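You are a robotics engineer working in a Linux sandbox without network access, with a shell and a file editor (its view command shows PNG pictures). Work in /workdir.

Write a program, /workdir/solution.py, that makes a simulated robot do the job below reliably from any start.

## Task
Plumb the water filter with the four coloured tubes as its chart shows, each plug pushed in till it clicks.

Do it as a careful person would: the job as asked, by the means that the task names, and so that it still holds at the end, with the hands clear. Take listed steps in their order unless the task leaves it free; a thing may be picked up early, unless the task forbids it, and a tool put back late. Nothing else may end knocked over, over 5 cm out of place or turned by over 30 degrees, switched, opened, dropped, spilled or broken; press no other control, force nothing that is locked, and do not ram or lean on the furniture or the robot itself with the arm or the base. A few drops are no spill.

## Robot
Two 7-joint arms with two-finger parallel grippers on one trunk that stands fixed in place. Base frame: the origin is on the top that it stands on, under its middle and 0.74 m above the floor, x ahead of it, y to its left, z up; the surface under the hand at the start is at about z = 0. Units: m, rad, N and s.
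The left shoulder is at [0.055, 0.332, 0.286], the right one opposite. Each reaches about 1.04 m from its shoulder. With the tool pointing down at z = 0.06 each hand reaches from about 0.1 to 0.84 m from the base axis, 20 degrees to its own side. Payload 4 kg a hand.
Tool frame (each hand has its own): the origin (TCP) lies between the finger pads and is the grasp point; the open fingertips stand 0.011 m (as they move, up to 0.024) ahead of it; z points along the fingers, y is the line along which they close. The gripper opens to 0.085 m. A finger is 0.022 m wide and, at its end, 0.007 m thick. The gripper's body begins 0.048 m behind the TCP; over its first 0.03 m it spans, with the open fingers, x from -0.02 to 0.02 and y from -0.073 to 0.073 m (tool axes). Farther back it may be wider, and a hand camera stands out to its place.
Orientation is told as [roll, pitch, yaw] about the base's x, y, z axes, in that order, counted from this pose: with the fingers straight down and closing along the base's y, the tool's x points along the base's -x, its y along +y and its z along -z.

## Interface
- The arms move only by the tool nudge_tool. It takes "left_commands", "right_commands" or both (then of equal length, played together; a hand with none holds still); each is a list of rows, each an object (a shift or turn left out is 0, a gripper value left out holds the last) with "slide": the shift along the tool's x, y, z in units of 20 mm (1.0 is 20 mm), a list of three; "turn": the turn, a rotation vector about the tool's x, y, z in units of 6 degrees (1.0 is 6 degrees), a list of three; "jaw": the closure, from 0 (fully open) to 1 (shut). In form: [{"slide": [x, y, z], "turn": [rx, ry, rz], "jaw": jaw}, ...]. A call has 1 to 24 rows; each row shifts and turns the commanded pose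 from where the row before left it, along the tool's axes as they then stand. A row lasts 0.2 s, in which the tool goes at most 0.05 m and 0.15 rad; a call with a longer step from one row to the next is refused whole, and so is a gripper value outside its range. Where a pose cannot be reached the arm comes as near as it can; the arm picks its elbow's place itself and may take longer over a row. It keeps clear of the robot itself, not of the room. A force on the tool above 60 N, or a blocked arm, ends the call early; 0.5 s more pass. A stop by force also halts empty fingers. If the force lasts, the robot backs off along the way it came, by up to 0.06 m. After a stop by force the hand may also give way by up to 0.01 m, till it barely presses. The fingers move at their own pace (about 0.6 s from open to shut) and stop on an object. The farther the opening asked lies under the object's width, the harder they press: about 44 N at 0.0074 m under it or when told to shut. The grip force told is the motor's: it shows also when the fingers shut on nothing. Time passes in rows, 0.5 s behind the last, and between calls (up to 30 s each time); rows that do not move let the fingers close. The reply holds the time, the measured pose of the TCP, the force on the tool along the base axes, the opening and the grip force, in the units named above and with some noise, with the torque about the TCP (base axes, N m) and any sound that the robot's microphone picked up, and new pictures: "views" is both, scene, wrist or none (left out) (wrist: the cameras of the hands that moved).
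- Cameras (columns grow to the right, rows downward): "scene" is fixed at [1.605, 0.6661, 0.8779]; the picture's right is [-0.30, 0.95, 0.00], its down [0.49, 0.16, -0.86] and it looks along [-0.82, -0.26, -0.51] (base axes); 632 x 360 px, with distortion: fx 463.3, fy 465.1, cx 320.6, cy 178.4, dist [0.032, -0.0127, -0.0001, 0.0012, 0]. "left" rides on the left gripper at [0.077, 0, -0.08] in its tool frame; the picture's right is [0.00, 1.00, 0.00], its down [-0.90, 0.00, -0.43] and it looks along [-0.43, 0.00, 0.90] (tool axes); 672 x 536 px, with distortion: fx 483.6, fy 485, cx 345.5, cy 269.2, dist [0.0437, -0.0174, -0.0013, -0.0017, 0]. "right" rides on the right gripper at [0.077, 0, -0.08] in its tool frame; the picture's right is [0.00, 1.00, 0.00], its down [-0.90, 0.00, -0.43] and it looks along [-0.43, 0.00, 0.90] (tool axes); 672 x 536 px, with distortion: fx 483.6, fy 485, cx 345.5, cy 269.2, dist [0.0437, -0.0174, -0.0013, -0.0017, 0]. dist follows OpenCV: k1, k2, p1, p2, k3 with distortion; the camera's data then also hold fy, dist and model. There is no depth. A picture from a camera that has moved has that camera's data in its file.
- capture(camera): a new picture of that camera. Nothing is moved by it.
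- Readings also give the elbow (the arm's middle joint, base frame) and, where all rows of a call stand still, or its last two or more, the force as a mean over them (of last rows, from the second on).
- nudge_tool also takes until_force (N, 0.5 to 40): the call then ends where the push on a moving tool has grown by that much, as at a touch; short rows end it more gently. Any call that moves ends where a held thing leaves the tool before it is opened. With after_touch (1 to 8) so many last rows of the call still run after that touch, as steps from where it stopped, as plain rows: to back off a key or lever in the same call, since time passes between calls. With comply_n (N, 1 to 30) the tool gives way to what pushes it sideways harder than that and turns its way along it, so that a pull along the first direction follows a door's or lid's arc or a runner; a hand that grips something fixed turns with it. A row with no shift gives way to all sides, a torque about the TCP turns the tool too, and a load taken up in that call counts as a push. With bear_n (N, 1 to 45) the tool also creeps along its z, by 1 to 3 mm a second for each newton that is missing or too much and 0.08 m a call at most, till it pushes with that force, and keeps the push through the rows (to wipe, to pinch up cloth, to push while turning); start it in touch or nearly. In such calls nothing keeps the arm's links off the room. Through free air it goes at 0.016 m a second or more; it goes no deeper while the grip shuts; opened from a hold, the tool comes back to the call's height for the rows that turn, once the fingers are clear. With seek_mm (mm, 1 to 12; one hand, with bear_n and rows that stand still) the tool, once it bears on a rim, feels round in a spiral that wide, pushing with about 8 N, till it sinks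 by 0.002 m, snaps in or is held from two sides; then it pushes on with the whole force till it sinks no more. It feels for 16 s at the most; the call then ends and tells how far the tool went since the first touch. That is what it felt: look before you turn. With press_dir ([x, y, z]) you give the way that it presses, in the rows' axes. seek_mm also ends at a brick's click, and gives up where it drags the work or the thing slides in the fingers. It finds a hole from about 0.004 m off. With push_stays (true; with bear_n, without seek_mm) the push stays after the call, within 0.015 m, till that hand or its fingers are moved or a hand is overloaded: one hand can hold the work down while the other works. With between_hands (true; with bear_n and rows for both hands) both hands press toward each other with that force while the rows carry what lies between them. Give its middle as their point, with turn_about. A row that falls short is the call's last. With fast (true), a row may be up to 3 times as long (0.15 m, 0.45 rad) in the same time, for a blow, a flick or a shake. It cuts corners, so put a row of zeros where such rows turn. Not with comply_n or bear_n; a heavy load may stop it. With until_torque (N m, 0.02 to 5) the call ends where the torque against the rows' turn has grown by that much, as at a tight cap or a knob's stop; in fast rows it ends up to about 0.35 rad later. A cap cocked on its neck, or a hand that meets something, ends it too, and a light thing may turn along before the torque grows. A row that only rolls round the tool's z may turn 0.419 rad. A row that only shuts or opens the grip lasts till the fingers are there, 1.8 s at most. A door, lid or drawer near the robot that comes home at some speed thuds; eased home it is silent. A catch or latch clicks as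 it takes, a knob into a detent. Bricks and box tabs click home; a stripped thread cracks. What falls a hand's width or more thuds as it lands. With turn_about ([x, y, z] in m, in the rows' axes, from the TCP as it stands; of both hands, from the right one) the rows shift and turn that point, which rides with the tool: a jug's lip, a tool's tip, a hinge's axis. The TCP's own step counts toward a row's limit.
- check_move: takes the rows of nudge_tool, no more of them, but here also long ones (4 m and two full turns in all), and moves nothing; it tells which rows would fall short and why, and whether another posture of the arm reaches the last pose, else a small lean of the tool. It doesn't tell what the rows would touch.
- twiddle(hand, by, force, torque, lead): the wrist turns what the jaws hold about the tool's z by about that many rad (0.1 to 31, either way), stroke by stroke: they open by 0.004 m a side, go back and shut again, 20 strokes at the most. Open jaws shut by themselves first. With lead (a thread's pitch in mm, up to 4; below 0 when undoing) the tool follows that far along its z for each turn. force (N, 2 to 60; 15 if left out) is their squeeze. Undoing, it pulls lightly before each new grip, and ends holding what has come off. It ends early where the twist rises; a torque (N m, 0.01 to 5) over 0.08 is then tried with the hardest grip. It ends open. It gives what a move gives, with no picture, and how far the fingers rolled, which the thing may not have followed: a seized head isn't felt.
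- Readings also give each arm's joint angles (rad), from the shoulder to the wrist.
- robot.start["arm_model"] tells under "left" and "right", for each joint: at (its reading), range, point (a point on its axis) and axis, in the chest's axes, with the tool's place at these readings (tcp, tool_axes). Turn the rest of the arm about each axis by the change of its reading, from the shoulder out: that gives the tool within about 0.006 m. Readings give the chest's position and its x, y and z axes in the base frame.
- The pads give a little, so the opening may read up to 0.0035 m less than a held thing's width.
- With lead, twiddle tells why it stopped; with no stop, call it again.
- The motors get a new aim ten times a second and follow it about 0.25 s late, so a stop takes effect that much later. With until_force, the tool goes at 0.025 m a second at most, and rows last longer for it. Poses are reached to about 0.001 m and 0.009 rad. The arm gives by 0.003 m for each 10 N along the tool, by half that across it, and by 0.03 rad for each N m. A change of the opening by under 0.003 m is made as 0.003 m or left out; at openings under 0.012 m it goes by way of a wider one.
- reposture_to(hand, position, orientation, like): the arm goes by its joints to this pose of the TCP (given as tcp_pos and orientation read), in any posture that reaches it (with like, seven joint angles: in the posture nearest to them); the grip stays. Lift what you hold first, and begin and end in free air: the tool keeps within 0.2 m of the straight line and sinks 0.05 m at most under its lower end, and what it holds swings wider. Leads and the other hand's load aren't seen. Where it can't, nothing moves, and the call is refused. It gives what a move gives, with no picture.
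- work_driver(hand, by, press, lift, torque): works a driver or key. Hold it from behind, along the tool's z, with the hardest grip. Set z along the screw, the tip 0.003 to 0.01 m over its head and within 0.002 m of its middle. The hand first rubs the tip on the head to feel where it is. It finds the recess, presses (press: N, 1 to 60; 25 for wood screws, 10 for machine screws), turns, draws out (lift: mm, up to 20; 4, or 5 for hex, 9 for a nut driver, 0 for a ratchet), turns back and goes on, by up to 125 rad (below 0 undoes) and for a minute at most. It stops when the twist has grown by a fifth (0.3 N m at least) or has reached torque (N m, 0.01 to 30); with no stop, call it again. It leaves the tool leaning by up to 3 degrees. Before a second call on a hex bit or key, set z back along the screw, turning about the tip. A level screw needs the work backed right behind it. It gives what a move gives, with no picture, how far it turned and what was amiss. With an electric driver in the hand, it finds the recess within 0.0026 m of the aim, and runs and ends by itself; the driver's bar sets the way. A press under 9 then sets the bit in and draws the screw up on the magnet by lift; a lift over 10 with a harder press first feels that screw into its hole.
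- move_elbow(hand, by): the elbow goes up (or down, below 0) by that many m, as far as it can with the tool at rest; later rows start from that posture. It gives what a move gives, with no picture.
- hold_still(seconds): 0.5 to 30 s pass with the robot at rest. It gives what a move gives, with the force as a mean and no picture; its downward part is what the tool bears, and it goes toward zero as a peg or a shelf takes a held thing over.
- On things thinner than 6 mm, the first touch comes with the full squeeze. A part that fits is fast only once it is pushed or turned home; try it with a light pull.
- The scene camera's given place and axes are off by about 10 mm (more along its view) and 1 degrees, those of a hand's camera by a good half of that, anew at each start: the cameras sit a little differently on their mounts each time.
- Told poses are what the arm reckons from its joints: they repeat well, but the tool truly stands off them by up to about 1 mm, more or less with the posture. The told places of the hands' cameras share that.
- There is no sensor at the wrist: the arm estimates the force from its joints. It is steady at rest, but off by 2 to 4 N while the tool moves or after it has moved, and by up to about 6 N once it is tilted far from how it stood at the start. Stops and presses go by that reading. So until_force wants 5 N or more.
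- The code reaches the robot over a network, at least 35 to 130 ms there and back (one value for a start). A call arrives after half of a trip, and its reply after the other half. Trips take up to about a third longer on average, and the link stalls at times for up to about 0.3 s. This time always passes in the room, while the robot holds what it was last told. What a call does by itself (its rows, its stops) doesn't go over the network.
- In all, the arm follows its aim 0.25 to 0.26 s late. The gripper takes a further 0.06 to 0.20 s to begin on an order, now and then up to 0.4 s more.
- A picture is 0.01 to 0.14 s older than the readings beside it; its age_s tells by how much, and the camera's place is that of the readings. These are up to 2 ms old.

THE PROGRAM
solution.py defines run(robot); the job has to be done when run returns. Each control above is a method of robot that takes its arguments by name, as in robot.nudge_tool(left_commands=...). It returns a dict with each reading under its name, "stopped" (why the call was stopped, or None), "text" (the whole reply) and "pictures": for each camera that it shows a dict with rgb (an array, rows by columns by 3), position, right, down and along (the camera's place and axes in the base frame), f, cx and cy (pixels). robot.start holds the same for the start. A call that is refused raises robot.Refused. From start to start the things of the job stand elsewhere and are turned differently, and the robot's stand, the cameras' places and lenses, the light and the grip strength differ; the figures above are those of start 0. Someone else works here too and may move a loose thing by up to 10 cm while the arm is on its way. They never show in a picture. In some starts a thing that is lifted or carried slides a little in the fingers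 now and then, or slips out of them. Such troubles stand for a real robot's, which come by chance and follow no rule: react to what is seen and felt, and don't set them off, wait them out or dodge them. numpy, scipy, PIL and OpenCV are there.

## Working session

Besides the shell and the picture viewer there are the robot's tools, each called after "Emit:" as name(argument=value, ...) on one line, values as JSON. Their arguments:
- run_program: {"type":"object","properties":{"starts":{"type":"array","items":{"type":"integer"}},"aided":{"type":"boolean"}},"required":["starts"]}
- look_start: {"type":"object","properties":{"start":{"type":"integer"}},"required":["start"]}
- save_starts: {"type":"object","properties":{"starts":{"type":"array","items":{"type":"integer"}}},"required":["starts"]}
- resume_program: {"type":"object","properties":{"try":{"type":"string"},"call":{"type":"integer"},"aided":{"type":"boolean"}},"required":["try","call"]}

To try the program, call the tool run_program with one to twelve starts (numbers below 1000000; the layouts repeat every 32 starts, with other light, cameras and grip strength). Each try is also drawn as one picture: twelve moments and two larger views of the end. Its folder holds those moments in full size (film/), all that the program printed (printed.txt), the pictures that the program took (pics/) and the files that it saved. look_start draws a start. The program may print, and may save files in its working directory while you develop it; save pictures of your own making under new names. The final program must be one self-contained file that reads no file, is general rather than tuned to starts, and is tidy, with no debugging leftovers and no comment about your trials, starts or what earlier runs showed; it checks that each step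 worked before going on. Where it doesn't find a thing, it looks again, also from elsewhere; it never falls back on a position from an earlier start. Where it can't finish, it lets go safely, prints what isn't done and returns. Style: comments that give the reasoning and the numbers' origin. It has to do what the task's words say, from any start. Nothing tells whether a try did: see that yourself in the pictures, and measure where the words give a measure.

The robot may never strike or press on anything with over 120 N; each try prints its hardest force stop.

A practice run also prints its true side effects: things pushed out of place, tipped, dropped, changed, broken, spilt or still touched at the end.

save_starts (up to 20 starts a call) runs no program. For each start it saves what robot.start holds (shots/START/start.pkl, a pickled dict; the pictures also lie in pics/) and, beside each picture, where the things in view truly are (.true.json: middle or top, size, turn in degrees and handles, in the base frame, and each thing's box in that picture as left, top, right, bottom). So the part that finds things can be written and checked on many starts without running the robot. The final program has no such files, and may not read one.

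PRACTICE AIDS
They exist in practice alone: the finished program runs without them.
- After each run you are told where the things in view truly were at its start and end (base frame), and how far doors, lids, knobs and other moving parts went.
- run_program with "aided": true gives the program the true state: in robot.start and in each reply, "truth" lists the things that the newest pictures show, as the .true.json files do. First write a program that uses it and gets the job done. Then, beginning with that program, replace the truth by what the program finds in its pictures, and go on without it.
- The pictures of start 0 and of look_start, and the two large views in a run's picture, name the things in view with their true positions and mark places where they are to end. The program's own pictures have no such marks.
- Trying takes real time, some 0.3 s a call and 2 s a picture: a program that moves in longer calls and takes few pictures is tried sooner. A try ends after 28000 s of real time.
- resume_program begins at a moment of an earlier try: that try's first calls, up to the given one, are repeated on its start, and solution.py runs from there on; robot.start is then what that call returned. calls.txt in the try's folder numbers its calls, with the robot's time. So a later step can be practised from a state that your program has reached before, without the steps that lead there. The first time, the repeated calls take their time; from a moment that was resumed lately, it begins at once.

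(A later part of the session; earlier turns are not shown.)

```bash
cd /workdir && sed -n 560,1120p solution.py
```

```text
# What the arm keeps off, as boxes (low corner, high corner) in the filter's frame.
OBSTACLES = np.array([
    [(-0.10, -0.25, 0.0), (0.0, 0.25, 0.08)],           # the block with the sockets
    [(-0.105, -0.22, 0.0), (-0.088, 0.22, 0.505)],      # the chart's board
    [(-0.09, -0.23, 0.0), (-0.010, 0.16, 0.225)],       # canisters and supply nipple
    [(-0.09, 0.20, 0.0), (0.008, 0.23, 0.24)],          # the spout, which juts out over the face
    [(-2.0, -2.0, -1.0), (2.0, 2.0, 0.0)],              # the table
    [(-2.0, -2.0, 0.0), (-0.45, 2.0, 2.0)],             # the wall behind
    [(-2.0, -2.0, 0.79), (-0.22, 2.0, 2.0)],            # the shelf on it
])
BOARD = OBSTACLES[1]
# The hand as balls (x, y, z, radius) in the tool's axes: wrist, its sensor pod, palm, knuckles, camera.
HAND_BALLS = np.array([(0, 0, -0.31, 0.065), (0, 0, -0.26, 0.055), (0, 0, -0.21, 0.052), (0, 0, -0.17, 0.05),
                       (0.06, 0.025, -0.17, 0.035), (0.06, -0.025, -0.17, 0.035), (0, 0, -0.135, 0.042),
                       (0, 0, -0.105, 0.04), (0, 0.05, -0.07, 0.022), (0, -0.05, -0.07, 0.022),
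                       (0.083, 0, -0.09, 0.032)])
TOOL_DOWN = np.diag([-1.0, 1.0, -1.0])    # the tool's axes at the orientation (0, 0, 0)
FULL_OPENING = 0.085
FINGERTIP = 0.024                         # how far the nearly shut fingers reach past the TCP
COMFORT = 0.02                            # room beyond which a posture is good enough


def hand_axes(tilt=0.0, roll=0.0, yaw=0.0):
    """Tool axes in the filter's frame, from degrees. At nought the fingers point down and close along
    the face, with the camera away from it. tilt leans the wrist away from the face, roll leans it to
    the left, and yaw turns all that about the vertical."""
    return turn(np.radians(yaw) * Z) @ turn(np.radians(roll) * X) @ turn(np.radians(tilt) * Y) @ np.diag([1.0, -1, -1])


def free_room(centres, radii):
    """The room between each of some balls and the obstacles."""
    outside = np.maximum(np.maximum(OBSTACLES[:, 0] - centres[:, None], centres[:, None] - OBSTACLES[:, 1]), 0)
    return np.linalg.norm(outside, axis=2).min(axis=1) - radii


def cover_fingers(view, pose, width):
    """Marks the fingers in a hand's view: wedges 22 mm wide, which draw back by 13 mm as they open."""
    tip = FINGERTIP - 0.013 * (width / FULL_OPENING) ** 2 + 0.001
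    for side in (1, -1):
        wedge = [(x, side * (width / 2 + y), z) for x in (-0.012, 0.012)
                 for y, z in ((-0.0007, tip), (0.011, tip), (-0.0007, -0.04), (0.04, -0.04))]
        view.cover(pose[0] + wedge @ pose[1].T)


class Arm:
    """One arm. Poses are (position, axes) in its frame, which is the filter's once that is known."""

    def __init__(self, robot, side):
        self.robot, self.side = robot, side
        self.reading = robot.start
        self.model = robot.start["arm_model"][side]
        self.limits = np.array(self.model["range"])
        self.limits[3, 0] = 0.3           # a nearly straight elbow cannot follow the rows
        self.mount = np.zeros(6)
        self.doubt = 0.0                  # by how much the filter may stand elsewhere
        self.wrist_middle = 0.0           # the last joint stays within half a turn of this, so as to wind up no tube
        self.heard = []
        self.holding = False
        self.set_frame(Frame())

    def set_frame(self, frame):
        self.frame = frame
        chest, chest_axes = np.array(self.robot.start["chest position"]), np.array(self.robot.start["chest axes"])
        self.joint_points = frame.from_base(np.array(self.model["point"]) @ chest_axes + chest)
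        self.joint_axes = np.array([unit(a) for a in self.model["axis"]]) @ chest_axes @ frame.axes
        self.rest_position = frame.from_base(np.array(self.model["tcp"]) @ chest_axes + chest)
        self.rest_axes = turn(turn_vector((np.array(self.model["tool_axes"]) @ chest_axes @ frame.axes).T))
        self.aim = self.pose              # the commanded pose, from which the next rows count

    # ---- readings

    @property
    def pose(self):
        axes = Rotation.from_euler("xyz", self.reading[self.side + "_orientation"]).as_matrix() @ TOOL_DOWN
        return self.frame.from_base(self.reading[self.side + "_tcp_pos"]), self.frame.axes.T @ axes

    @property
    def joints(self):
        return np.array(self.reading[self.side + "_joint angles"])

    @property
    def force(self):
        told = self.reading.get(self.side + "_mean force", self.reading[self.side + "_contact_force"])
        return np.array(told) @ self.frame.axes

    @property
    def width(self):
        return self.reading[self.side + "_width"]

    def call(self, control, **arguments):
        """Calls one of the robot's moves and takes in its reply. Gives why it was stopped or refused, or None."""
        try:
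            self.reading = control(**arguments)
        except self.robot.Refused as refusal:
            return str(refusal)
        self.heard += [line for line in self.reading["text"].splitlines() if line.startswith("heard")]
        return self.reading["stopped"]

    def look(self):
        view = View(self.robot.capture(camera=self.side)["pictures"][self.side], self.frame, self.mount)
        cover_fingers(view, self.pose, self.width)
        return view

    # ---- the model

    def chain(self, joints):
        """The tool's pose and each joint's point and axis at these joint angles."""
        rotation, shift = np.eye(3), np.zeros(3)
        points, axes = np.empty((7, 3)), np.empty((7, 3))
        for i, (point, axis) in enumerate(zip(self.joint_points, self.joint_axes)):
            points[i], axes[i] = rotation @ point + shift, rotation @ axis
            rotation = rotation @ turn(axis * (joints[i] - self.model["at"][i]))
            shift = points[i] - rotation @ point
        return (rotation @ self.rest_position + shift, rotation @ self.rest_axes), points, axes

    def gaps(self, joints):
        """The room round each of the balls that stand for the arm. The links are 46 mm in radius; toward
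        the elbow they bulge to 88 mm, each to its own side of that joint. The rest is a margin."""
        (position, axes), points, hinges = self.chain(joints)
        along = np.linspace(0, 1, 9)[:, None]
        shoulder, elbow, wrist = points[[1, 3, 5]]
        upper, lower = along * (shoulder - elbow), along * (wrist - elbow)
        centres = np.vstack([elbow + upper, elbow + lower, elbow + 0.36 * upper + 0.05 * hinges[3],
                             elbow + 0.36 * lower - 0.05 * hinges[3], position + HAND_BALLS[:, :3] @ axes.T])
        radii = np.r_[np.repeat((0.066, 0.062, 0.057, 0.057), len(along)), HAND_BALLS[:, 3]]
        return free_room(centres, radii)

    def room(self, joints):
        """The least room to an obstacle or (4 rad counting as 1 m) to a joint's limit."""
        to_limit = np.minimum(joints - self.limits[:, 0], self.limits[:, 1] - joints).min()
        return min(self.gaps(joints).min() - self.doubt, (to_limit - 0.03) / 4)

    @property
    def floor(self):
        """The least room that a move must leave: none, or a little less than the arm has if that is under none."""
        return min(0.0, self.room(self.joints) - 0.002)

    def solve(self, joints, pose, rounds=2):
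        """Steps to a pose with the least joint motion, as the robot's rows take them. Also gives
        what is left of the way and the direction in which the joints can move with the tool at rest."""
        for _ in range(rounds):
            (position, axes), points, hinges = self.chain(joints)
            error = np.r_[pose[0] - position, cv2.Rodrigues(pose[1] @ axes.T)[0].ravel()]
            left, sizes, right = np.linalg.svd(np.r_[np.cross(hinges, position - points).T, hinges.T])
            step = right[:6].T @ (sizes / (sizes ** 2 + 1e-4) * (left.T @ error))
            joints = joints + step * min(1.0, 0.4 / (np.abs(step).max() + 1e-9))
        return joints, np.linalg.norm(error[:3]) + 0.2 * np.linalg.norm(error[3:]), right[6]

    def rehearse(self, joints, poses):
        """The least room on straight ways through the poses."""
        least = np.inf
        for pose in poses:
            for part in between(self.chain(joints)[0], pose, 0.025, 0.1):
                joints, miss, _ = self.solve(joints, part)
                least = min(least, self.room(joints), 0.05 - 10 * miss)
        return least

    def swings(self, joints):
        """The postures that the elbow can swing to with the tool at rest, each with how far that is."""
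        pose, floor = self.chain(joints)[0], min(0.0, self.room(joints))
        found = [(0.0, joints)]
        for sign in (1, -1):
            posture, heading = joints, sign * self.solve(joints, pose, 1)[2]
            for far in np.arange(1, 21) * 0.15:
                posture, _, free = self.solve(posture + 0.15 * heading, pose)
                heading = free * np.sign(free @ heading)
                if self.room(posture) < floor:
                    break
                found.append((far, posture))
        return found

    def may_reach(self, pose):
        """A quick test of a pose: the hand is free, and the links (0.421 and 0.314 long) span to the wrist."""
        balls = pose[0] + HAND_BALLS[:, :3] @ pose[1].T
        span = np.linalg.norm(balls[0] - self.joint_points[1])
        return 0.245 < span < 0.725 and free_room(balls, HAND_BALLS[:, 3]).min() > 0

    def posture_for(self, pose):
        """The roomiest posture at a pose and its room; below nought, the pose is out of the question.
        The search starts from the elbow up or out, over the line from the shoulder to the wrist."""
        if not self.may_reach(pose):
            return None, -1.0
        reach = pose[0] + pose[1] @ HAND_BALLS[0, :3] - self.joint_points[1]
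        up = self.joint_axes[0, 2]
        heading = np.arctan2(*(self.frame.axes @ reach)[1::-1])
        best = None, -1.0
        for out in (0.0, 0.7, -0.7, 1.3, -1.3):
            shoulder = up * (heading - 0.6 * out), 0.6 + 0.3 * out ** 2, up * -1.2 * out
            seed = np.array([*shoulder, 1.5, 0, 1.0, self.wrist_middle])
            seed[6] += turn_vector(pose[1] @ self.chain(seed)[0][1].T) @ self.chain(seed)[2][6]
            joints, miss, _ = self.solve(seed, pose, 14)
            room = self.room(joints) if miss < 0.002 else -1.0
            if room > best[1]:
                best = joints, room
            if room > COMFORT:
                return best
        if best[0] is not None:
            best = max(((posture, self.room(posture)) for _, posture in self.swings(best[0])), key=lambda b: b[1])
        return best

    def room_at(self, *poses):
        return min(self.posture_for(pose)[1] for pose in poses)

    # ---- moving

    def play(self, rows, **options):
        """Plays rows. Gives why they were stopped, or None."""
        for first in range(0, len(rows), 24):
            stopped = self.call(self.robot.nudge_tool, **{self.side + "_commands": rows[first:first + 24]}, **options)
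            if stopped:
                self.aim = self.pose
                return stopped
        return None

    def rows_to(self, pose, step=0.03):
        """The rows that take the commanded pose straight to a pose, at step metres a row."""
        rows = []
        for part in between(self.aim, pose, step, min(0.12, 8 * step)):
            position, axes = self.aim
            rows.append({"slide": (axes.T @ (part[0] - position) / 0.02).tolist(),
                         "turn": (turn_vector(axes.T @ part[1]) / np.radians(6)).tolist()})
            self.aim = part
        return rows

    def slide(self, pose, step=0.03, rest=0, **options):
        return self.play(self.rows_to(pose, step) + [{}] * rest, **options)

    def reposture(self, joints, pose=None):
        """Goes to these joint angles, with the tool exactly at a pose if one is given."""
        pose = pose or self.chain(joints)[0]
        orientation = Rotation.from_matrix(self.frame.axes @ pose[1] @ TOOL_DOWN).as_euler("xyz")
        stopped = self.call(self.robot.reposture_to, hand=self.side, position=self.frame.to_base(pose[0]).tolist(),
                            orientation=orientation.tolist(), like=joints.tolist())
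        self.aim = self.pose if stopped else pose
        if stopped:
            raise Trouble(stopped)

    def ease(self, joints, pose, weights, reach):
        """The posture within reach (rad) of some joint angles that best joins room with nearness to them
        and to a pose. A metre of missing room weighs 200 and a joint's rad 2; weights are those of the
        pose's three shifts and three turns."""
        def errors(guess):
            position, axes = self.chain(guess)[0]
            miss = np.r_[position - pose[0], turn_vector(axes @ pose[1].T)]
            return np.r_[weights * miss, 200 * over(COMFORT, self.gaps(guess)), 2 * (guess - start)]

        start = np.clip(joints, *(self.limits + (0.04, -0.04)).T)
        bounds = np.clip([start - reach, start + reach], *(self.limits + (0.039, -0.039)).T)
        return least_squares(errors, start, bounds=bounds).x

    def creep(self, pose):
        """A short step in a tight place, in which the elbow swings and the hand leans to gain room; tells
        how far the joints went. The weights rate 1 mm off the place like 15 mm of room or 6 degrees of
        lean. Steps of 0.25 rad keep the tool within 2 mm of its line."""
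        stiff = 30 + 2000 * over(BOARD[1, 2] + 0.01, pose[0][2])      # fingers beside the board can lean less
        start = self.joints
        joints = self.ease(start, pose, (3000, 3000, 3000, stiff, stiff, 300), 0.25)
        self.reposture(joints)
        return np.abs(joints - start).max()

    def blend(self, goal, through=()):
        """Postures that blend the joints over to a goal while the TCP keeps near straight lines through
        some places. They lie close together, which leaves the robot no other way. Each is eased from
        half way between its neighbours, a few times over, so that the chain of them stays smooth."""
        start = self.joints
        corners = np.array([self.chain(start)[0][0], *through, self.chain(goal)[0][0]])
        lengths = np.cumsum(np.r_[0, np.linalg.norm(np.diff(corners, axis=0), axis=1) + 1e-6])
        count = int(max(np.abs(goal - start).max() / 0.3, lengths[-1] / 0.06)) + 1
        places = np.array([np.interp(np.linspace(0, lengths[-1], count + 1), lengths, c) for c in corners.T]).T
        postures = np.linspace(start, goal, count + 1)
        for _, n in itertools.product(range(5), range(1, count)):
            # The hand may lean as it likes; its height counts double, to keep it over the tubes.
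            postures[n] = self.ease((postures[n - 1] + postures[n + 1]) / 2, (places[n], np.eye(3)),
                                    (20, 20, 40, 0, 0, 0), 0.3)
        return postures[1:]

    def change_posture(self, pose):
        """Goes to a pose by the joints, into the posture that suits it best, if there is room all the way.
        Tells whether there was."""
        goal, room = self.posture_for(pose)
        if room <= 0:
            return False
        postures, least = self.blend(goal), self.floor - 0.004
        for before, after in zip([self.joints, *postures], postures):
            if np.abs(after - before).max() > 1.1 or min(map(self.room, np.linspace(before, after, 8))) < least:
                return False
        for joints in postures[:-1]:
            self.reposture(joints)
        self.reposture(goal, pose)
        return True

    def prepare(self, poses):
        """Swings the elbow as little as gives room on the way through the poses; tells that room."""
        room = self.rehearse(self.joints, poses)
        if room >= COMFORT:
            return room
        tried = [(self.rehearse(posture, poses), far, posture) for far, posture in self.swings(self.joints)]
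        room, far, posture = max(tried, key=lambda t: min(t[0], 1.5 * COMFORT) - 0.005 * t[1])
        if far > 0 and room > 0:
            start, pose = self.joints, self.aim
            # The joints move in proportion, so short swings keep the tool in its place.
            try:
                for share in np.linspace(0, 1, int(far / 0.5) + 2)[1:]:
                    self.reposture(self.solve(start + share * (posture - start), self.chain(start)[0], 4)[0], pose)
            except Trouble:
                return self.rehearse(self.joints, poses)
        return room

    def move(self, pose, then=(), step=0.03, **options):
        """A straight move through free air, in a posture that also suits the poses that follow."""
        if self.prepare([pose, *then]) < self.floor and (not then or self.prepare([pose]) < self.floor):
            if not self.change_posture(pose):
                raise Trouble("no clear way for the arm")
        start = self.aim
        for _ in range(3):
            stopped = self.slide(pose, step, **options)
            if stopped and (self.holding or "left the tool" not in stopped):
                # A taut tube clings to the fingers; a few centimetres back it drops off.
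                self.slide(between(self.aim, start, 0.05)[0], 0.01)
                raise Trouble(stopped)
            # The arm scatters round its aim by half a millimetre; what is more is an error of the aim.
            off = np.linalg.norm(self.pose[0] - pose[0]) + 0.1 * np.linalg.norm(turn_vector(self.pose[1] @ pose[1].T))
            self.aim = between(self.aim, self.pose, count=2)[0] if off < 0.003 else self.pose
            if off < 0.003:
                return
        raise Trouble("the arm does not reach its pose")

    def open_to(self, width):
        self.play([{"jaw": float(1 - width / FULL_OPENING)}])


def between(start, end, step=1.0, angle=1.0, count=None):
    """Evenly spaced poses after start, up to and with end."""
    shift, spin = end[0] - start[0], turn_vector(end[1] @ start[1].T)
    count = count or int(max(np.linalg.norm(shift) / step, np.linalg.norm(spin) / angle)) + 1
    return [(start[0] + shift * k / count, turn(spin * k / count) @ start[1]) for k in range(1, count + 1)]


# ---------------------------------------------------------------- getting ready

def hand_pose(x, y, z, tilt=0.0, roll=0.0, yaw=0.0):
    return np.array([x, y, z]), hand_axes(tilt, roll, yaw)


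# From here the idle hand sees the whole filter while it keeps well away from it and from the other hand.
SIDE_VIEW = hand_pose(0.20, -0.34, 0.35, 35, 0, -50)
# Poses from which the hand camera sees the face, from far to near and from different sides, so that
# an error of its mount cannot pass for a shift of the filter.
OVERVIEW = hand_pose(0.14, -0.15, 0.33, 20, 0, -25)
FACE_VIEWS = [hand_pose(0.12, -0.06, 0.19, 20, 0, -35), hand_pose(0.10, 0.04, 0.17, 10, 10, 30),
              hand_pose(0.09, 0.09, 0.09, 20, 15, 0), hand_pose(0.11, -0.03, 0.09, 35, 0, -15),
              hand_pose(0.09, -0.12, 0.09, 15, 0, 10)]
CHART_VIEWS = [hand_pose(0.13, -0.20, 0.43, 63, 0, -35), hand_pose(0.10, -0.15, 0.41, 62, 0, -30),
               hand_pose(0.12, -0.25, 0.43, 60, 0, -45)]


def find_filter(robot):
    """Both arms, set to the filter's rough frame. If it does not show, the hands may be hiding it:
    they rise and draw in toward their shoulders bit by bit, and all cameras look again."""
    arms = [Arm(robot, side) for side in ("left", "right")]
    for _ in range(4):
        for camera in ("scene", "left", "right"):
            frame = locate_filter(robot.capture(camera=camera)["pictures"][camera])
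            if frame is not None:
                for arm in arms:
                    arm.set_frame(frame)
                return arms
        for arm in arms:
            inward = unit((arm.joint_points[1] - arm.aim[0]) * (1, 1, 0))
            arm.slide((arm.aim[0] + 0.04 * inward + 0.01 * Z, arm.aim[1]), 0.005, until_force=7)
    raise Trouble("the filter does not show")


def look_again(arm, *others):
    """Sets the arms' frame anew from a hand's view of the whole face. That is good to a centimetre,
    if a third of the marks' weight shows."""
    view = View(arm.look().picture)
    place, score = refine_place(view, log_colour(view.rgb, 1.5), np.insert(arm.frame.numbers, 2, 0.0))
    if score > 6:
        for each in arm, *others:
            each.set_frame(Frame(*place[[0, 1, 3]]))
            each.doubt = 0.01


def come_forward(arm):
    """Brings a hand out from over the filter, where the forearm may all but touch the shelf. If a finger
    (they spread 6 cm) may be behind the board, the tips are lifted 2 cm over its top first."""
    place, axes = arm.chain(arm.joints)[0]
    if place[1] + 0.06 + arm.doubt > BOARD[0, 1]:
        for _ in range(5):
            if arm.creep((place, axes)) < 0.2:
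                break
        for pose in between((place, axes), (place + over(0.532, place[2]) * Z, axes), 0.02):
            arm.creep(pose)
        place = pose[0]
    for pose in between((place, axes), (place + (0.05 - place[0]) * X - 0.01 * Y, axes), 0.04):
        arm.creep(pose)


def get_ready(arms):
    """Takes the arm that is nearer to the sockets to the overview, and the other one out of its way."""
    for arm in arms:
        arm.doubt = 0.03
    arm, idle = sorted(arms, key=lambda a: np.linalg.norm(a.joint_points[1] - 0.1 * X))
    if idle.pose[0][0] > -0.05:
        # The working hand is then by the board, and needs to know better where that stands.
        with contextlib.suppress(Trouble):
            idle.move(SIDE_VIEW)
            look_again(idle, arm)
        ahead = idle.frame.axes @ (idle.pose[0] - idle.joint_points[1])
        for _ in range(2):
            idle.reposture(idle.joints - np.eye(7)[0] * np.arctan2(ahead[1], ahead[0]) * idle.joint_axes[0, 2] / 2)
    posture, room = arm.posture_for(OVERVIEW)
    if room < 0:
        raise Trouble("the filter is out of reach")
    if arm.pose[0][0] < 0:
        come_forward(arm)
    x, y, z = arm.pose[0]
    for joints in arm.blend(posture, [np.array([max(x, 0.09), min(y - 0.02, -0.15), z])]):
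        arm.reposture(joints)
    arm.wrist_middle = arm.posture_for(hand_pose(0.1, 0.0, 0.1, 20))[0][6]
    return arm


def measure_filter(arm):
    """Sets the arm's frame and its camera's mount from the sockets' rims."""
    look_again(arm)
    for _ in range(3):
        sightings, miss = [], np.inf
        for pose in FACE_VIEWS:
            with contextlib.suppress(Trouble):
                arm.move(pose)
                view = arm.look()
                rims = find_rims(view, 0.006 if len(sightings) > 1 else 0.02, 0.6)
                if len(rims) > 1:
                    point = arm.pose[0] + 0.008 * arm.pose[1][:, 2]
                    sightings.append((view.picture, rims, arm.frame.to_base(point), finger_column(view, point)))
                    frame, arm.mount, miss = calibrate(sightings, arm.frame)
                    arm.set_frame(frame)
        # A pixel is 0.3 mm on the face in these views.
        if len(sightings) > 2 and miss < 0.5:
            arm.doubt = 0.0
            return
    raise Trouble("the sockets could not be measured")


def chart_colours(view):
    """The colour of the line under each of the chart's dots, or None for one that does not show.
    Each line is sought 10 mm to either side, in a strip 12 to 17 mm under its dot."""
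    image = log_colour(view.rgb, 0.6)
    strip = np.array([[y * Y - z * Z for z in np.linspace(0.012, 0.017, 6)] for y in np.linspace(-0.01, 0.01, 41)])
    inks = np.array([unit(np.subtract(swatch[2], np.mean(swatch[2]))) for swatch in SWATCHES])
    colours = []
    for dot in DOTS:
        seen = view.sample(image, dot + strip).mean(axis=1)
        likeness = (seen - np.median(seen, axis=0)) @ inks.T
        colours.append(int(likeness.max(axis=0).argmax()) if likeness.max() > 0.2 else None)
    return colours


def read_chart(arm):
    """The colour that belongs in each socket; a reading counts once it gives each tube two ends."""
    for pose in CHART_VIEWS:
        with contextlib.suppress(Trouble):
            arm.move(pose)
            colours = chart_colours(arm.look())
            if all(colours.count(colour) == 2 for colour in range(len(COLOURS))):
                return colours
    raise Trouble("the chart could not be read")


# ---------------------------------------------------------------- taking hold

TILT = 20                 # keeps the hand off the canisters and the spout while a level plug goes in
PLUG_SIZE, TUBE_SIZE = 0.016, 0.006
TUBE_LENGTH = 0.43        # from a plug's middle to the socket that holds the other end
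TRAVEL = 0.07             # fingertips at this height pass over the plugs that are in
ROLLS = (0, 7, -7, 14, -14, 21, -21)


def raised(pose, height):
    """The pose moved straight up or down till the fingertips are at this height."""
    return pose[0] + (height - pose[0][2] - FINGERTIP * pose[1][2, 2]) * Z, pose[1]


def drawn_back(pose):
    """The pose drawn back along the fingers till their tips are at travelling height, by 4 cm at least."""
    far = (raised(pose, TRAVEL)[0][2] - pose[0][2]) / -pose[1][2, 2]
    return pose[0] - max(far, 0.04) * pose[1][:, 2], pose[1]


class Grip:
    """A way to take a plug or a tube from above, with the fingers 8 mm wider than it. Their tips reach
    past its axis by sink, or as far as keeps their corners 1 mm off the table. They stay behind its
    middle by back: 2 mm keep them off the face when a plug is home. The cost says how much a plainer
    grip is preferred, in metres of gap."""

    def __init__(self, thing, size=PLUG_SIZE, tilt=TILT, roll=0.0, aside=0.0, back=0.002, sink=0.006, flip=False):
        self.thing, self.size, self.opening, self.lean = thing, size, size + 0.008, (tilt, roll, flip)
        self.leash = TUBE_LENGTH          # how much tube there is behind it
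        level = axes_along(thing.axes[:, 0])
        axes = level @ hand_axes(tilt, roll, 0 if flip else 180)
        middle = thing.middle - back * level[:, 0] + aside * axes[:, 1]
        corner = 0.011 * abs(axes[2, 0]) + (self.opening / 2 + 0.007) * abs(axes[2, 1])
        drop = min(sink, middle[2] - corner - 0.001)
        self.sink, self.lowest = drop / -axes[2, 2], middle[2] - drop - corner
        self.bite = drop + 0.007 * abs(axes[2, 0])        # the lower end of tilted pads reaches deeper
        self.pose = middle + (self.sink - FINGERTIP) * axes[:, 2], axes
        self.cost = (0.00005 * abs(roll) + 0.3 * abs(aside) + 0.2 * abs(back)
                     - 0.2 * self.bite - 0.6 * min(self.bite, 0.003))

    def gap(self, points, own):
        """The least room that the fingers have on their way down, leaving out a few stray points. A finger
        is 7 mm thick at its end and 12 mm a little higher; only the thing's own colour may lie between them."""
        x, y, z = ((points - self.pose[0]) @ self.pose[1]).T
        x, y = np.abs(x), np.abs(y) - self.opening / 2
        outer = 0.007 + np.clip(0.4 * (FINGERTIP - z), 0, 0.005)
        gaps = np.max([x - 0.011, y - outer, z - FINGERTIP, np.where(own, -y, -1.0)], axis=0)
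        if self.lowest > TUBE_SIZE - 0.0005:
            # The tips pass over tubes on the table, though the cloud shows these up to 12 mm high.
            gaps = gaps[points[:, 2] > 0.012]
        corners = self.pose[0] + [(a, b, FINGERTIP) for a in (-0.011, 0.011) for b in (-0.02, 0.02)] @ self.pose[1].T
        return min(np.sort(np.r_[gaps, np.ones(6)])[5], corners[:, 0].min() + 0.002)


def plug_grips(plug):
    """Grips that can take a plug into its socket."""
    grips = [Grip(plug, PLUG_SIZE, TILT, roll, aside, back, sink) for roll in ROLLS
             for aside in (0.0, 0.0015, -0.0015) for back in (0.002, 0.005) for sink in (0.006, 0.002, -0.0016)]
    return [grip for grip in grips if grip.bite > 0.0004]


def handles(arm, scene, step):
    """Grips that can move a plug: on itself or on its tube, the nearer the better, from either side.
    For far ones the hand has to lean along the face, toward the shoulder."""
    plug, skip = step.plug, step.skip

    def leans(thing):
        inward = np.sign(arm.joint_points[1, 1] - thing.middle[1]) * axes_along(thing.axes[:, 0])[1, :2] * (-1, 1)
        angles = (0, 0), (18, 0), (-18, 0), (0, 12), (0, -12), *np.outer((18, 26, 34, 42), inward).round()
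        return [(sign * tilt, sign * roll, sign < 0) for sign in (1, -1) for tilt, roll in angles]

    grips = [Grip(plug, PLUG_SIZE, tilt, roll, 0.0, back, sink, flip) for tilt, roll, flip in leans(plug)
             for back in (0.0, 0.007, -0.007) for sink in (0.004, 0.001) if plug.match > 0.8 and not skip]
    # Near views tell the tube's course better, unless they lose it where it runs under another.
    course = max(scene.trace(plug), step.course[:-5], key=len)
    for number, place in enumerate(course[skip:skip + 40]):
        # The cloud is 4 mm too fat on top.
        place = Plug(plug.colour, np.r_[place.middle[:2], max(place.middle[2] - 0.004, TUBE_SIZE / 2)], place.axes)
        for tilt, roll, flip in leans(place):
            grips.append(Grip(place, TUBE_SIZE, tilt, roll, back=0.0, flip=flip))
            grips[-1].cost += 0.0005 + 0.00015 * number + 0.00004 * abs(tilt)
            grips[-1].leash -= 0.032 + 0.006 * (skip + number)      # the course begins 32 mm behind the plug
    for grip in grips:
        grip.cost += 0.001 * (grip.pose[1][0, 0] < 0.2) + 0.002 * step.tube.awkward.count(grip.lean)
    return [grip for grip in grips if grip.bite > -0.0012]


def best_grip(arm, scene, grips):
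    """The grip within the arm's reach that has the best gap (3 mm is plenty) for its cost, and that gap."""
    rated = []
```

```bash
cd /workdir && sed -n 1120,1440p solution.py
```

```text
    rated = []
    for thing, group in itertools.groupby(grips, lambda grip: grip.thing):
        near = np.linalg.norm(scene.points[:, :2] - thing.middle[:2], axis=1) < 0.06
        points, last = scene.points[near], scene.views[-1]
        # A point that the latest view shows in the thing's colour is part of it or lies under it.
        own = (scene.colours[near] == thing.colour) | (last.sample(last.tints[0], points)[:, thing.colour] > 0.5)
        stems = scene.stems[np.linalg.norm(scene.stems - thing.middle, axis=1) < 0.06]
        points, own = np.vstack([points, stems]), np.r_[own, np.ones(len(stems), bool)]
        rated += [(grip, grip.gap(points, own)) for grip in group if arm.may_reach(grip.pose)]

    def worth_of(grip, gap):
        return min(gap, 0.003, 3 * gap) - grip.cost

    best, best_worth, rooms = (None, -1.0), -1.0, {}
    for grip, gap in sorted(rated, key=lambda r: -worth_of(*r)):
        if worth_of(grip, gap) < best_worth or len(rooms) > 150:
            break
        if (grip.thing, grip.lean) not in rooms:
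            rooms[grip.thing, grip.lean] = arm.room_at(grip.pose, drawn_back(grip.pose))
        room = rooms[grip.thing, grip.lean]
        worth = worth_of(grip, gap) - 0.2 * max(0.0, 0.015 - room)
        if room > 0.003 and worth > best_worth:
            best, best_worth = (grip, gap), worth
    return best


def hover(arm, grip):
    """Goes over a grip with the fingers ready, and gives the view from there."""
    arm.open_to(grip.opening)
    arm.move(drawn_back(grip.pose), [grip.pose])
    return arm.look()


def take(arm, grip):
    """Goes down to a grip and shuts the fingers, unless they have landed on something."""
    if abs(arm.width - grip.opening) > 0.003:
        arm.open_to(grip.opening)
    arm.move(drawn_back(grip.pose), [grip.pose])
    if arm.rehearse(arm.joints, [grip.pose]) < -0.005:
        raise Trouble("no clear way for the arm")
    arm.slide(grip.pose, 0.005, until_force=8)
    short = (grip.pose[0] - arm.pose[0]) @ grip.pose[1][:, 2]
    if short > max(grip.sink, 0.0) + 0.002:
        raise Trouble("the fingers landed on something")
    arm.open_to(0.0)
    if not -0.003 < arm.width - grip.size < 0.0013:
        raise Trouble("the fingers missed")
    arm.holding = True


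def let_go(arm):
    """Opens the fingers and draws them back. A bent tube springs round and would wedge in a narrow opening."""
    arm.open_to(0.034 if arm.holding else min(arm.width + 0.008, FULL_OPENING))
    arm.holding = False
    arm.prepare([drawn_back(arm.aim)])
    arm.slide(drawn_back(arm.aim), 0.015)


def set_down(arm):
    """Lowers what is held till it rests, clear of the face, and takes the fingers out from among the tubes."""
    if arm.holding and arm.width > 0.002:
        arm.slide((arm.aim[0] + max(0.0, 0.08 - arm.aim[0][0]) * X, arm.aim[1]), 0.005, until_force=8)
        arm.slide(raised(arm.aim, 0.009), 0.005, until_force=6)
    if arm.holding or arm.aim[0][2] < raised(arm.aim, TRAVEL - 0.005)[0][2]:
        let_go(arm)


# ---------------------------------------------------------------- freeing a plug

def shortened(vectors, length):
    return vectors * over(1, length / (np.linalg.norm(vectors, axis=1, keepdims=True) + 1e-6))


def dragged(plug, handle, shifts, angle):
    """How far a plug moves and what its yaw becomes, when its tube is shifted and turned at a handle.
    The plug follows a pull in full, but across the tube it lags: by 45 mm at 150 mm from the grip,
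    and like a beam's end with the cube of that length. Let go, the tube takes back some 15 mm and
    most of the hand's turn; but the plug turns by 3 rad for each metre that it goes sideways."""
    lever = plug.middle - handle
    lag = 0.045 * (np.linalg.norm(lever) / 0.15) ** 3
    along, left = axes_along(plug.axes[:, 0] * (1, 1, 0)).T[:2]
    moved = shifts + turn(angle * Z) @ lever - lever
    pulled = np.outer(moved @ along, along)
    moved = shortened(pulled + shortened(moved - pulled, lag), 0.015)
    return moved, plug.yaw + angle / 3 + 3 * moved @ left


def astray(arm, middles, backs, yaws):
    """How far plugs lie from where the cameras see them well and the arm can take them to a socket.
    backs are the ways from their tips to their tubes."""
    lean = np.radians(TILT)
    wrists = middles + (FINGERTIP - HAND_BALLS[0, 2]) * (np.sin(lean) * backs + np.cos(lean) * Z)
    in_view = np.clip(middles[:, :2], (0.05, -0.24), (0.2, 0.15))
    # The links span 0.735 at full stretch, and beyond 1.5 rad of yaw the last joint may be at its limit.
    return (np.linalg.norm(middles[:, :2] - in_view, axis=1)
            + over(np.linalg.norm(wrists - arm.joint_points[1], axis=1), 0.69) + 0.1 * over(np.abs(yaws), 1.5))


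def free_place(arm, scene, step, grip):
    """Where to take a grip so that the plug comes to lie in the open, within reach and toward the face:
    the hand's pose, and whether the fingers can get there along the table. Costs are in metres of way.
    The more tries have been in vain, the farther the plug has to go."""
    plug, handle, tries = step.plug, grip.thing.middle, step.tries
    # The plug and the first 13 cm of its tube move along, so they are in nobody's way.
    riding = np.array([plug.at(TIP * X), plug.middle, *(place.middle for place in scene.trace(plug)[:22])])
    stays = (scene.colours != plug.colour) | (cKDTree(riding[:, :2]).query(scene.points[:, :2])[0] > 0.018)
    others = cKDTree(np.vstack([np.unique(scene.points[stays, :2], axis=0), (9.0, 9.0)]))      # never empty

    def clearance(points):
        return np.minimum(others.query(points[..., :2])[0], points[..., 0] + 0.02).min(axis=-1)

    def way_is_free(start, ways, width):
        """Whether a thing can slide these ways without coming closer to a tube than it is."""
        least = clearance(start + ways[:, None] * np.linspace(0.1, 1, 19)[:, None])
        return least > min(width / 2 + 0.009, clearance(start[None]) - 0.003)

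    shifts = np.mgrid[-0.14:0.141:0.01, -0.2:0.201:0.01, 0:1].reshape(3, -1).T
    hand_slides = way_is_free(handle, shifts, grip.size)
    hand_cost = np.linalg.norm(shifts, axis=1) + 8 * over(0.022, clearance((handle + shifts)[:, None]))
    # A loop that lies over the tube rises with it, so that fingers inside it cannot leave it.
    for loop in step.above:
        depth = scene.depth_in(loop.colour, handle)
        hand_cost += 30 * (depth > 0) * over(min(depth, 0.02), scene.depth_in(loop.colour, handle + shifts))
    # A plugged end must not be tugged at; 2 cm of the tube go into its bends.
    for mouth in SOCKETS[step.tube.plugged]:
        leash = max(grip.leash - 0.02, np.linalg.norm(handle - mouth))
        hand_cost += 30 * over(np.linalg.norm(handle + shifts - mouth, axis=1), leash)
    options = []
    for angle in np.radians(np.arange(-45, 46, 15)):
        moved, yaws = dragged(plug, handle, shifts, angle)
        middles, backs = plug.middle + moved, np.outer(np.cos(yaws), X) + np.outer(np.sin(yaws), Y)
        bodies = middles[:, None] + backs[:, None] * np.array([[-0.02], [0.0], [0.02]])
        slides = hand_slides & way_is_free(plug.middle, moved, PLUG_SIZE)
        costs = (hand_cost + 0.04 * ~slides + 0.04 * abs(angle) + 0.1 * over(np.abs(yaws), 0.9)
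                 + 4 * astray(arm, middles, backs, yaws) + step.drawback(middles, yaws)
                 + 8 * over(0.03 + 0.002 * tries, clearance(bodies))
                 + 8 * over(0.02 + 0.015 * tries, np.linalg.norm(moved, axis=1)))
        spin = turn(angle * Z)
        poses = [(handle + shift + spin @ (grip.pose[0] - handle), spin @ grip.pose[1]) for shift in shifts]
        reachable = (n for n in np.argsort(costs) if arm.may_reach(poses[n]))
        options += [(costs[n], poses[n], slides[n]) for n in itertools.islice(reachable, 60)]
    for _, pose, slides in sorted(options, key=lambda option: option[0]):
        if arm.room_at(pose, drawn_back(pose)) > 0.005:
            return pose, slides
    raise Trouble("no free place for the plug")


def free_plug(arm, scene, step):
    """Brings a plug that the fingers cannot get at into the open."""
    grip, gap = best_grip(arm, scene, handles(arm, scene, step))
    if grip is not None:
        try:
            scene.add(hover(arm, grip))
        except Trouble:
            step.tube.awkward.append(grip.lean)
            raise
        grip, gap = best_grip(arm, scene, [*handles(arm, scene, step), grip])
    if grip is None or gap < -0.004:
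        raise Trouble("no room for the fingers on the tube")
    (place, axes), along_table = free_place(arm, scene, step, grip)
    take(arm, grip)
    place += arm.aim[0] - grip.pose[0]    # the fingers may have stopped a little short
    for pose in arm.aim, (place, axes):
        lifted = (pose[0] + 0.003 * Z, pose[1]) if along_table else raised(pose, TRAVEL - 0.01)
        arm.move(lifted, step=0.01, until_force=9)
    arm.slide((place + 0.001 * Z, axes), 0.005, until_force=6)
    let_go(arm)


# ---------------------------------------------------------------- plugging in

STAND_OFF = 0.015         # from here the camera sees past the stem to its socket
DEPTH = TIP - HOME        # how deep the stem is in once it has clicked
# How the hand rocks a plug that jams under the push, as (metres lower, degrees of pitch).
# The tilted pads push a little above the axis, so it mostly wants its body lower.
ROCKING = [(0.001, 0), (0.004, 1), (0.006, 3), (0.0, 0), (-0.003, -3)]


class Held:
    """A plug in the hand, kept in the tool's axes."""

    def __init__(self, plug, pose):
        self.colour = plug.colour
        self.middle, self.axes = pose[1].T @ (plug.middle - pose[0]), pose[1].T @ plug.axes

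    def plug(self, pose):
        return Plug(self.colour, pose[0] + pose[1] @ self.middle, pose[1] @ self.axes)

    def pose_for(self, tip, roll):
        """The hand's pose that points the plug at the face with its tip at a place."""
        axes = hand_axes(TILT, roll)
        axes = Rotation.align_vectors([-X], [axes @ self.axes[:, 0]])[0].as_matrix() @ axes
        return tip - axes @ (self.middle + TIP * self.axes[:, 0]), axes


def take_plug(arm, grip):
    take(arm, grip)
    # The pads centre the plug and turn it till two flats lie against them.
    held = Held(grip.thing, arm.pose)
    along = unit(held.axes[:, 0] * (1, 0, 1))
    held.middle, held.axes = held.middle * (1, 0, 1), np.c_[along, Y, np.cross(along, Y)]
    return held


def over_socket(home):
    return raised((home[0] + 0.045 * X, home[1]), TRAVEL)


def socket_roll(arm, held, socket):
    """The least roll of the hand at which the arm has good room at a socket, else the roomiest."""
    rooms = {}
    for roll in (*ROLLS, 30, -30):
        home = held.pose_for(SOCKETS[socket] - DEPTH * X, roll)
        rooms[roll] = arm.room_at(home, over_socket(home))
        if rooms[roll] > 0.012:
            break
    if max(rooms.values()) < 0.002:
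        raise Trouble("the socket is out of reach")
    return max(rooms, key=rooms.get)


def push_home(arm, mouth):
    """Pushes the plug, whose stem is in its socket, till it clicks; tells whether it did. The arm and
    the pads give about 1 mm for each 1.5 N."""
    position, axes = arm.pose[0], arm.aim[1]
    ahead = 0.0
    arm.heard.clear()

    def push(lower, pitch):
        nonlocal ahead
        ahead = min(ahead + np.clip((24 - arm.force[0]) / 1500, -0.002, 0.004), 0.042)
        spin = turn(np.radians(pitch) * Y)
        stopped = arm.slide((mouth + spin @ (position - mouth) - ahead * X - lower * Z, spin @ axes), 0.004)
        return stopped or any("snap" in sound for sound in arm.heard)

    ended = False
    while not ended and arm.force[0] < 19 and ahead < 0.04:
        ended = push(*ROCKING[0])
    for rock in ROCKING[1:]:
        ended = ended or push(*rock)
    arm.slide(arm.pose, 0.005)
    return any("snap" in sound for sound in arm.heard)


def find_hole(arm, held, socket, roll):
    """Looks at the plug in the hand and at its socket, and moves the stem in till it bears. Gives the
    socket's mouth as the arm reckons it, or None if the stem is not in."""
    view = arm.look()
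    seen = fit_edges(view, held.plug(arm.pose), np.array([0.0025, 0.0008, 0.002]), np.array([0.02, 0.08, 0.02]))
    mouth = SOCKETS[socket] + socket_shift(view)
    held = Held(seen, arm.pose)

    def depth():
        return mouth[0] - held.plug(arm.pose).at(TIP * X)[0]

    arm.slide(held.pose_for(mouth + 0.005 * X, roll), 0.004, until_force=7)
    arm.slide(held.pose_for(mouth - 0.013 * X, roll), 0.003, until_force=7)
    if depth() < 0.004:
        tip = held.middle + TIP * held.axes[:, 0]
        arm.play([{}, {}], bear_n=10, seek_mm=4, press_dir=(arm.aim[1].T @ -X).tolist(), turn_about=tip.tolist())
        arm.aim = arm.pose
    return mouth if depth() > 0.004 else None


def plug_in(arm, grip, socket, woven):
    """Takes a plug to its socket and pushes it in; tells whether it clicked. woven says that its tube
    runs under a loop that the plug has to be lifted out of."""
    roll = socket_roll(arm, Held(grip.thing, Grip(grip.thing).pose), socket)
    held = take_plug(arm, grip)
    before, home = (held.pose_for(SOCKETS[socket] + out * X, roll) for out in (STAND_OFF, -DEPTH))
    # A tube that snags must not be torn from its plug, nor pull another plug out, which takes over 10 N.
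    arm.move(drawn_back(arm.aim), step=0.01, until_force=9)
    above = over_socket(home)
    corner = above[0] + (arm.aim[0][1] - above[0][1]) * Y, above[1]
    if woven and arm.room_at(corner) > 0.01:
        # The loop rises with the tube and would catch on the fingers, but near the face it is held down.
        arm.move(corner, [above], 0.01, until_force=9)
    arm.move(above, [before, home], 0.015, until_force=9)
    for _ in range(2):
        arm.move(before, [home], 0.01, until_force=9)
        if arm.width < 0.0145:
            raise Trouble("the plug slipped out of the fingers")
        mouth = find_hole(arm, held, socket, roll)
        if mouth is not None:
            clicked = push_home(arm, mouth)
            let_go(arm)
            # A fresh grip takes the strain off a plug that has jammed.
            return clicked or press_home(arm, *look_at_socket(arm, held.colour, socket))
        arm.slide((arm.aim[0] + 0.008 * X, arm.aim[1]), 0.004)
    raise Trouble("the stem did not find its socket")


def stands_out(view, colour, socket):
    """The plug in a socket as a near view shows it, and how far it stands out from home."""
    shift = socket_shift(view)
    guess = plug_at_socket(colour, socket, 0.003)
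    guess.middle += shift
    plug = fit_plug([view], guess, np.array([0.005, 0.0007, 0.0004]), np.array([0.3, 0.02, 0.02]))
    return plug, plug.middle[0] - shift[0] - HOME


def look_at_socket(arm, colour, socket):
    """Goes over a plug that is in its socket. Gives the grip on it and how far it stands out."""
    plug = plug_at_socket(colour, socket, 0.003)
    roll = socket_roll(arm, Held(plug, Grip(plug).pose), socket)
    plug, out = stands_out(hover(arm, Grip(plug, roll=roll)), colour, socket)
    if plug.match < 0.8:
        raise Trouble("the plug is not in its socket")
    return Grip(plug, roll=roll), out


def press_home(arm, grip, out):
    """Pushes on a plug that stands out of its socket by so much; tells whether it clicked."""
    take_plug(arm, grip)
    clicked = push_home(arm, grip.thing.at((HOME + out) * X))
    let_go(arm)
    return clicked


# ---------------------------------------------------------------- the job
```

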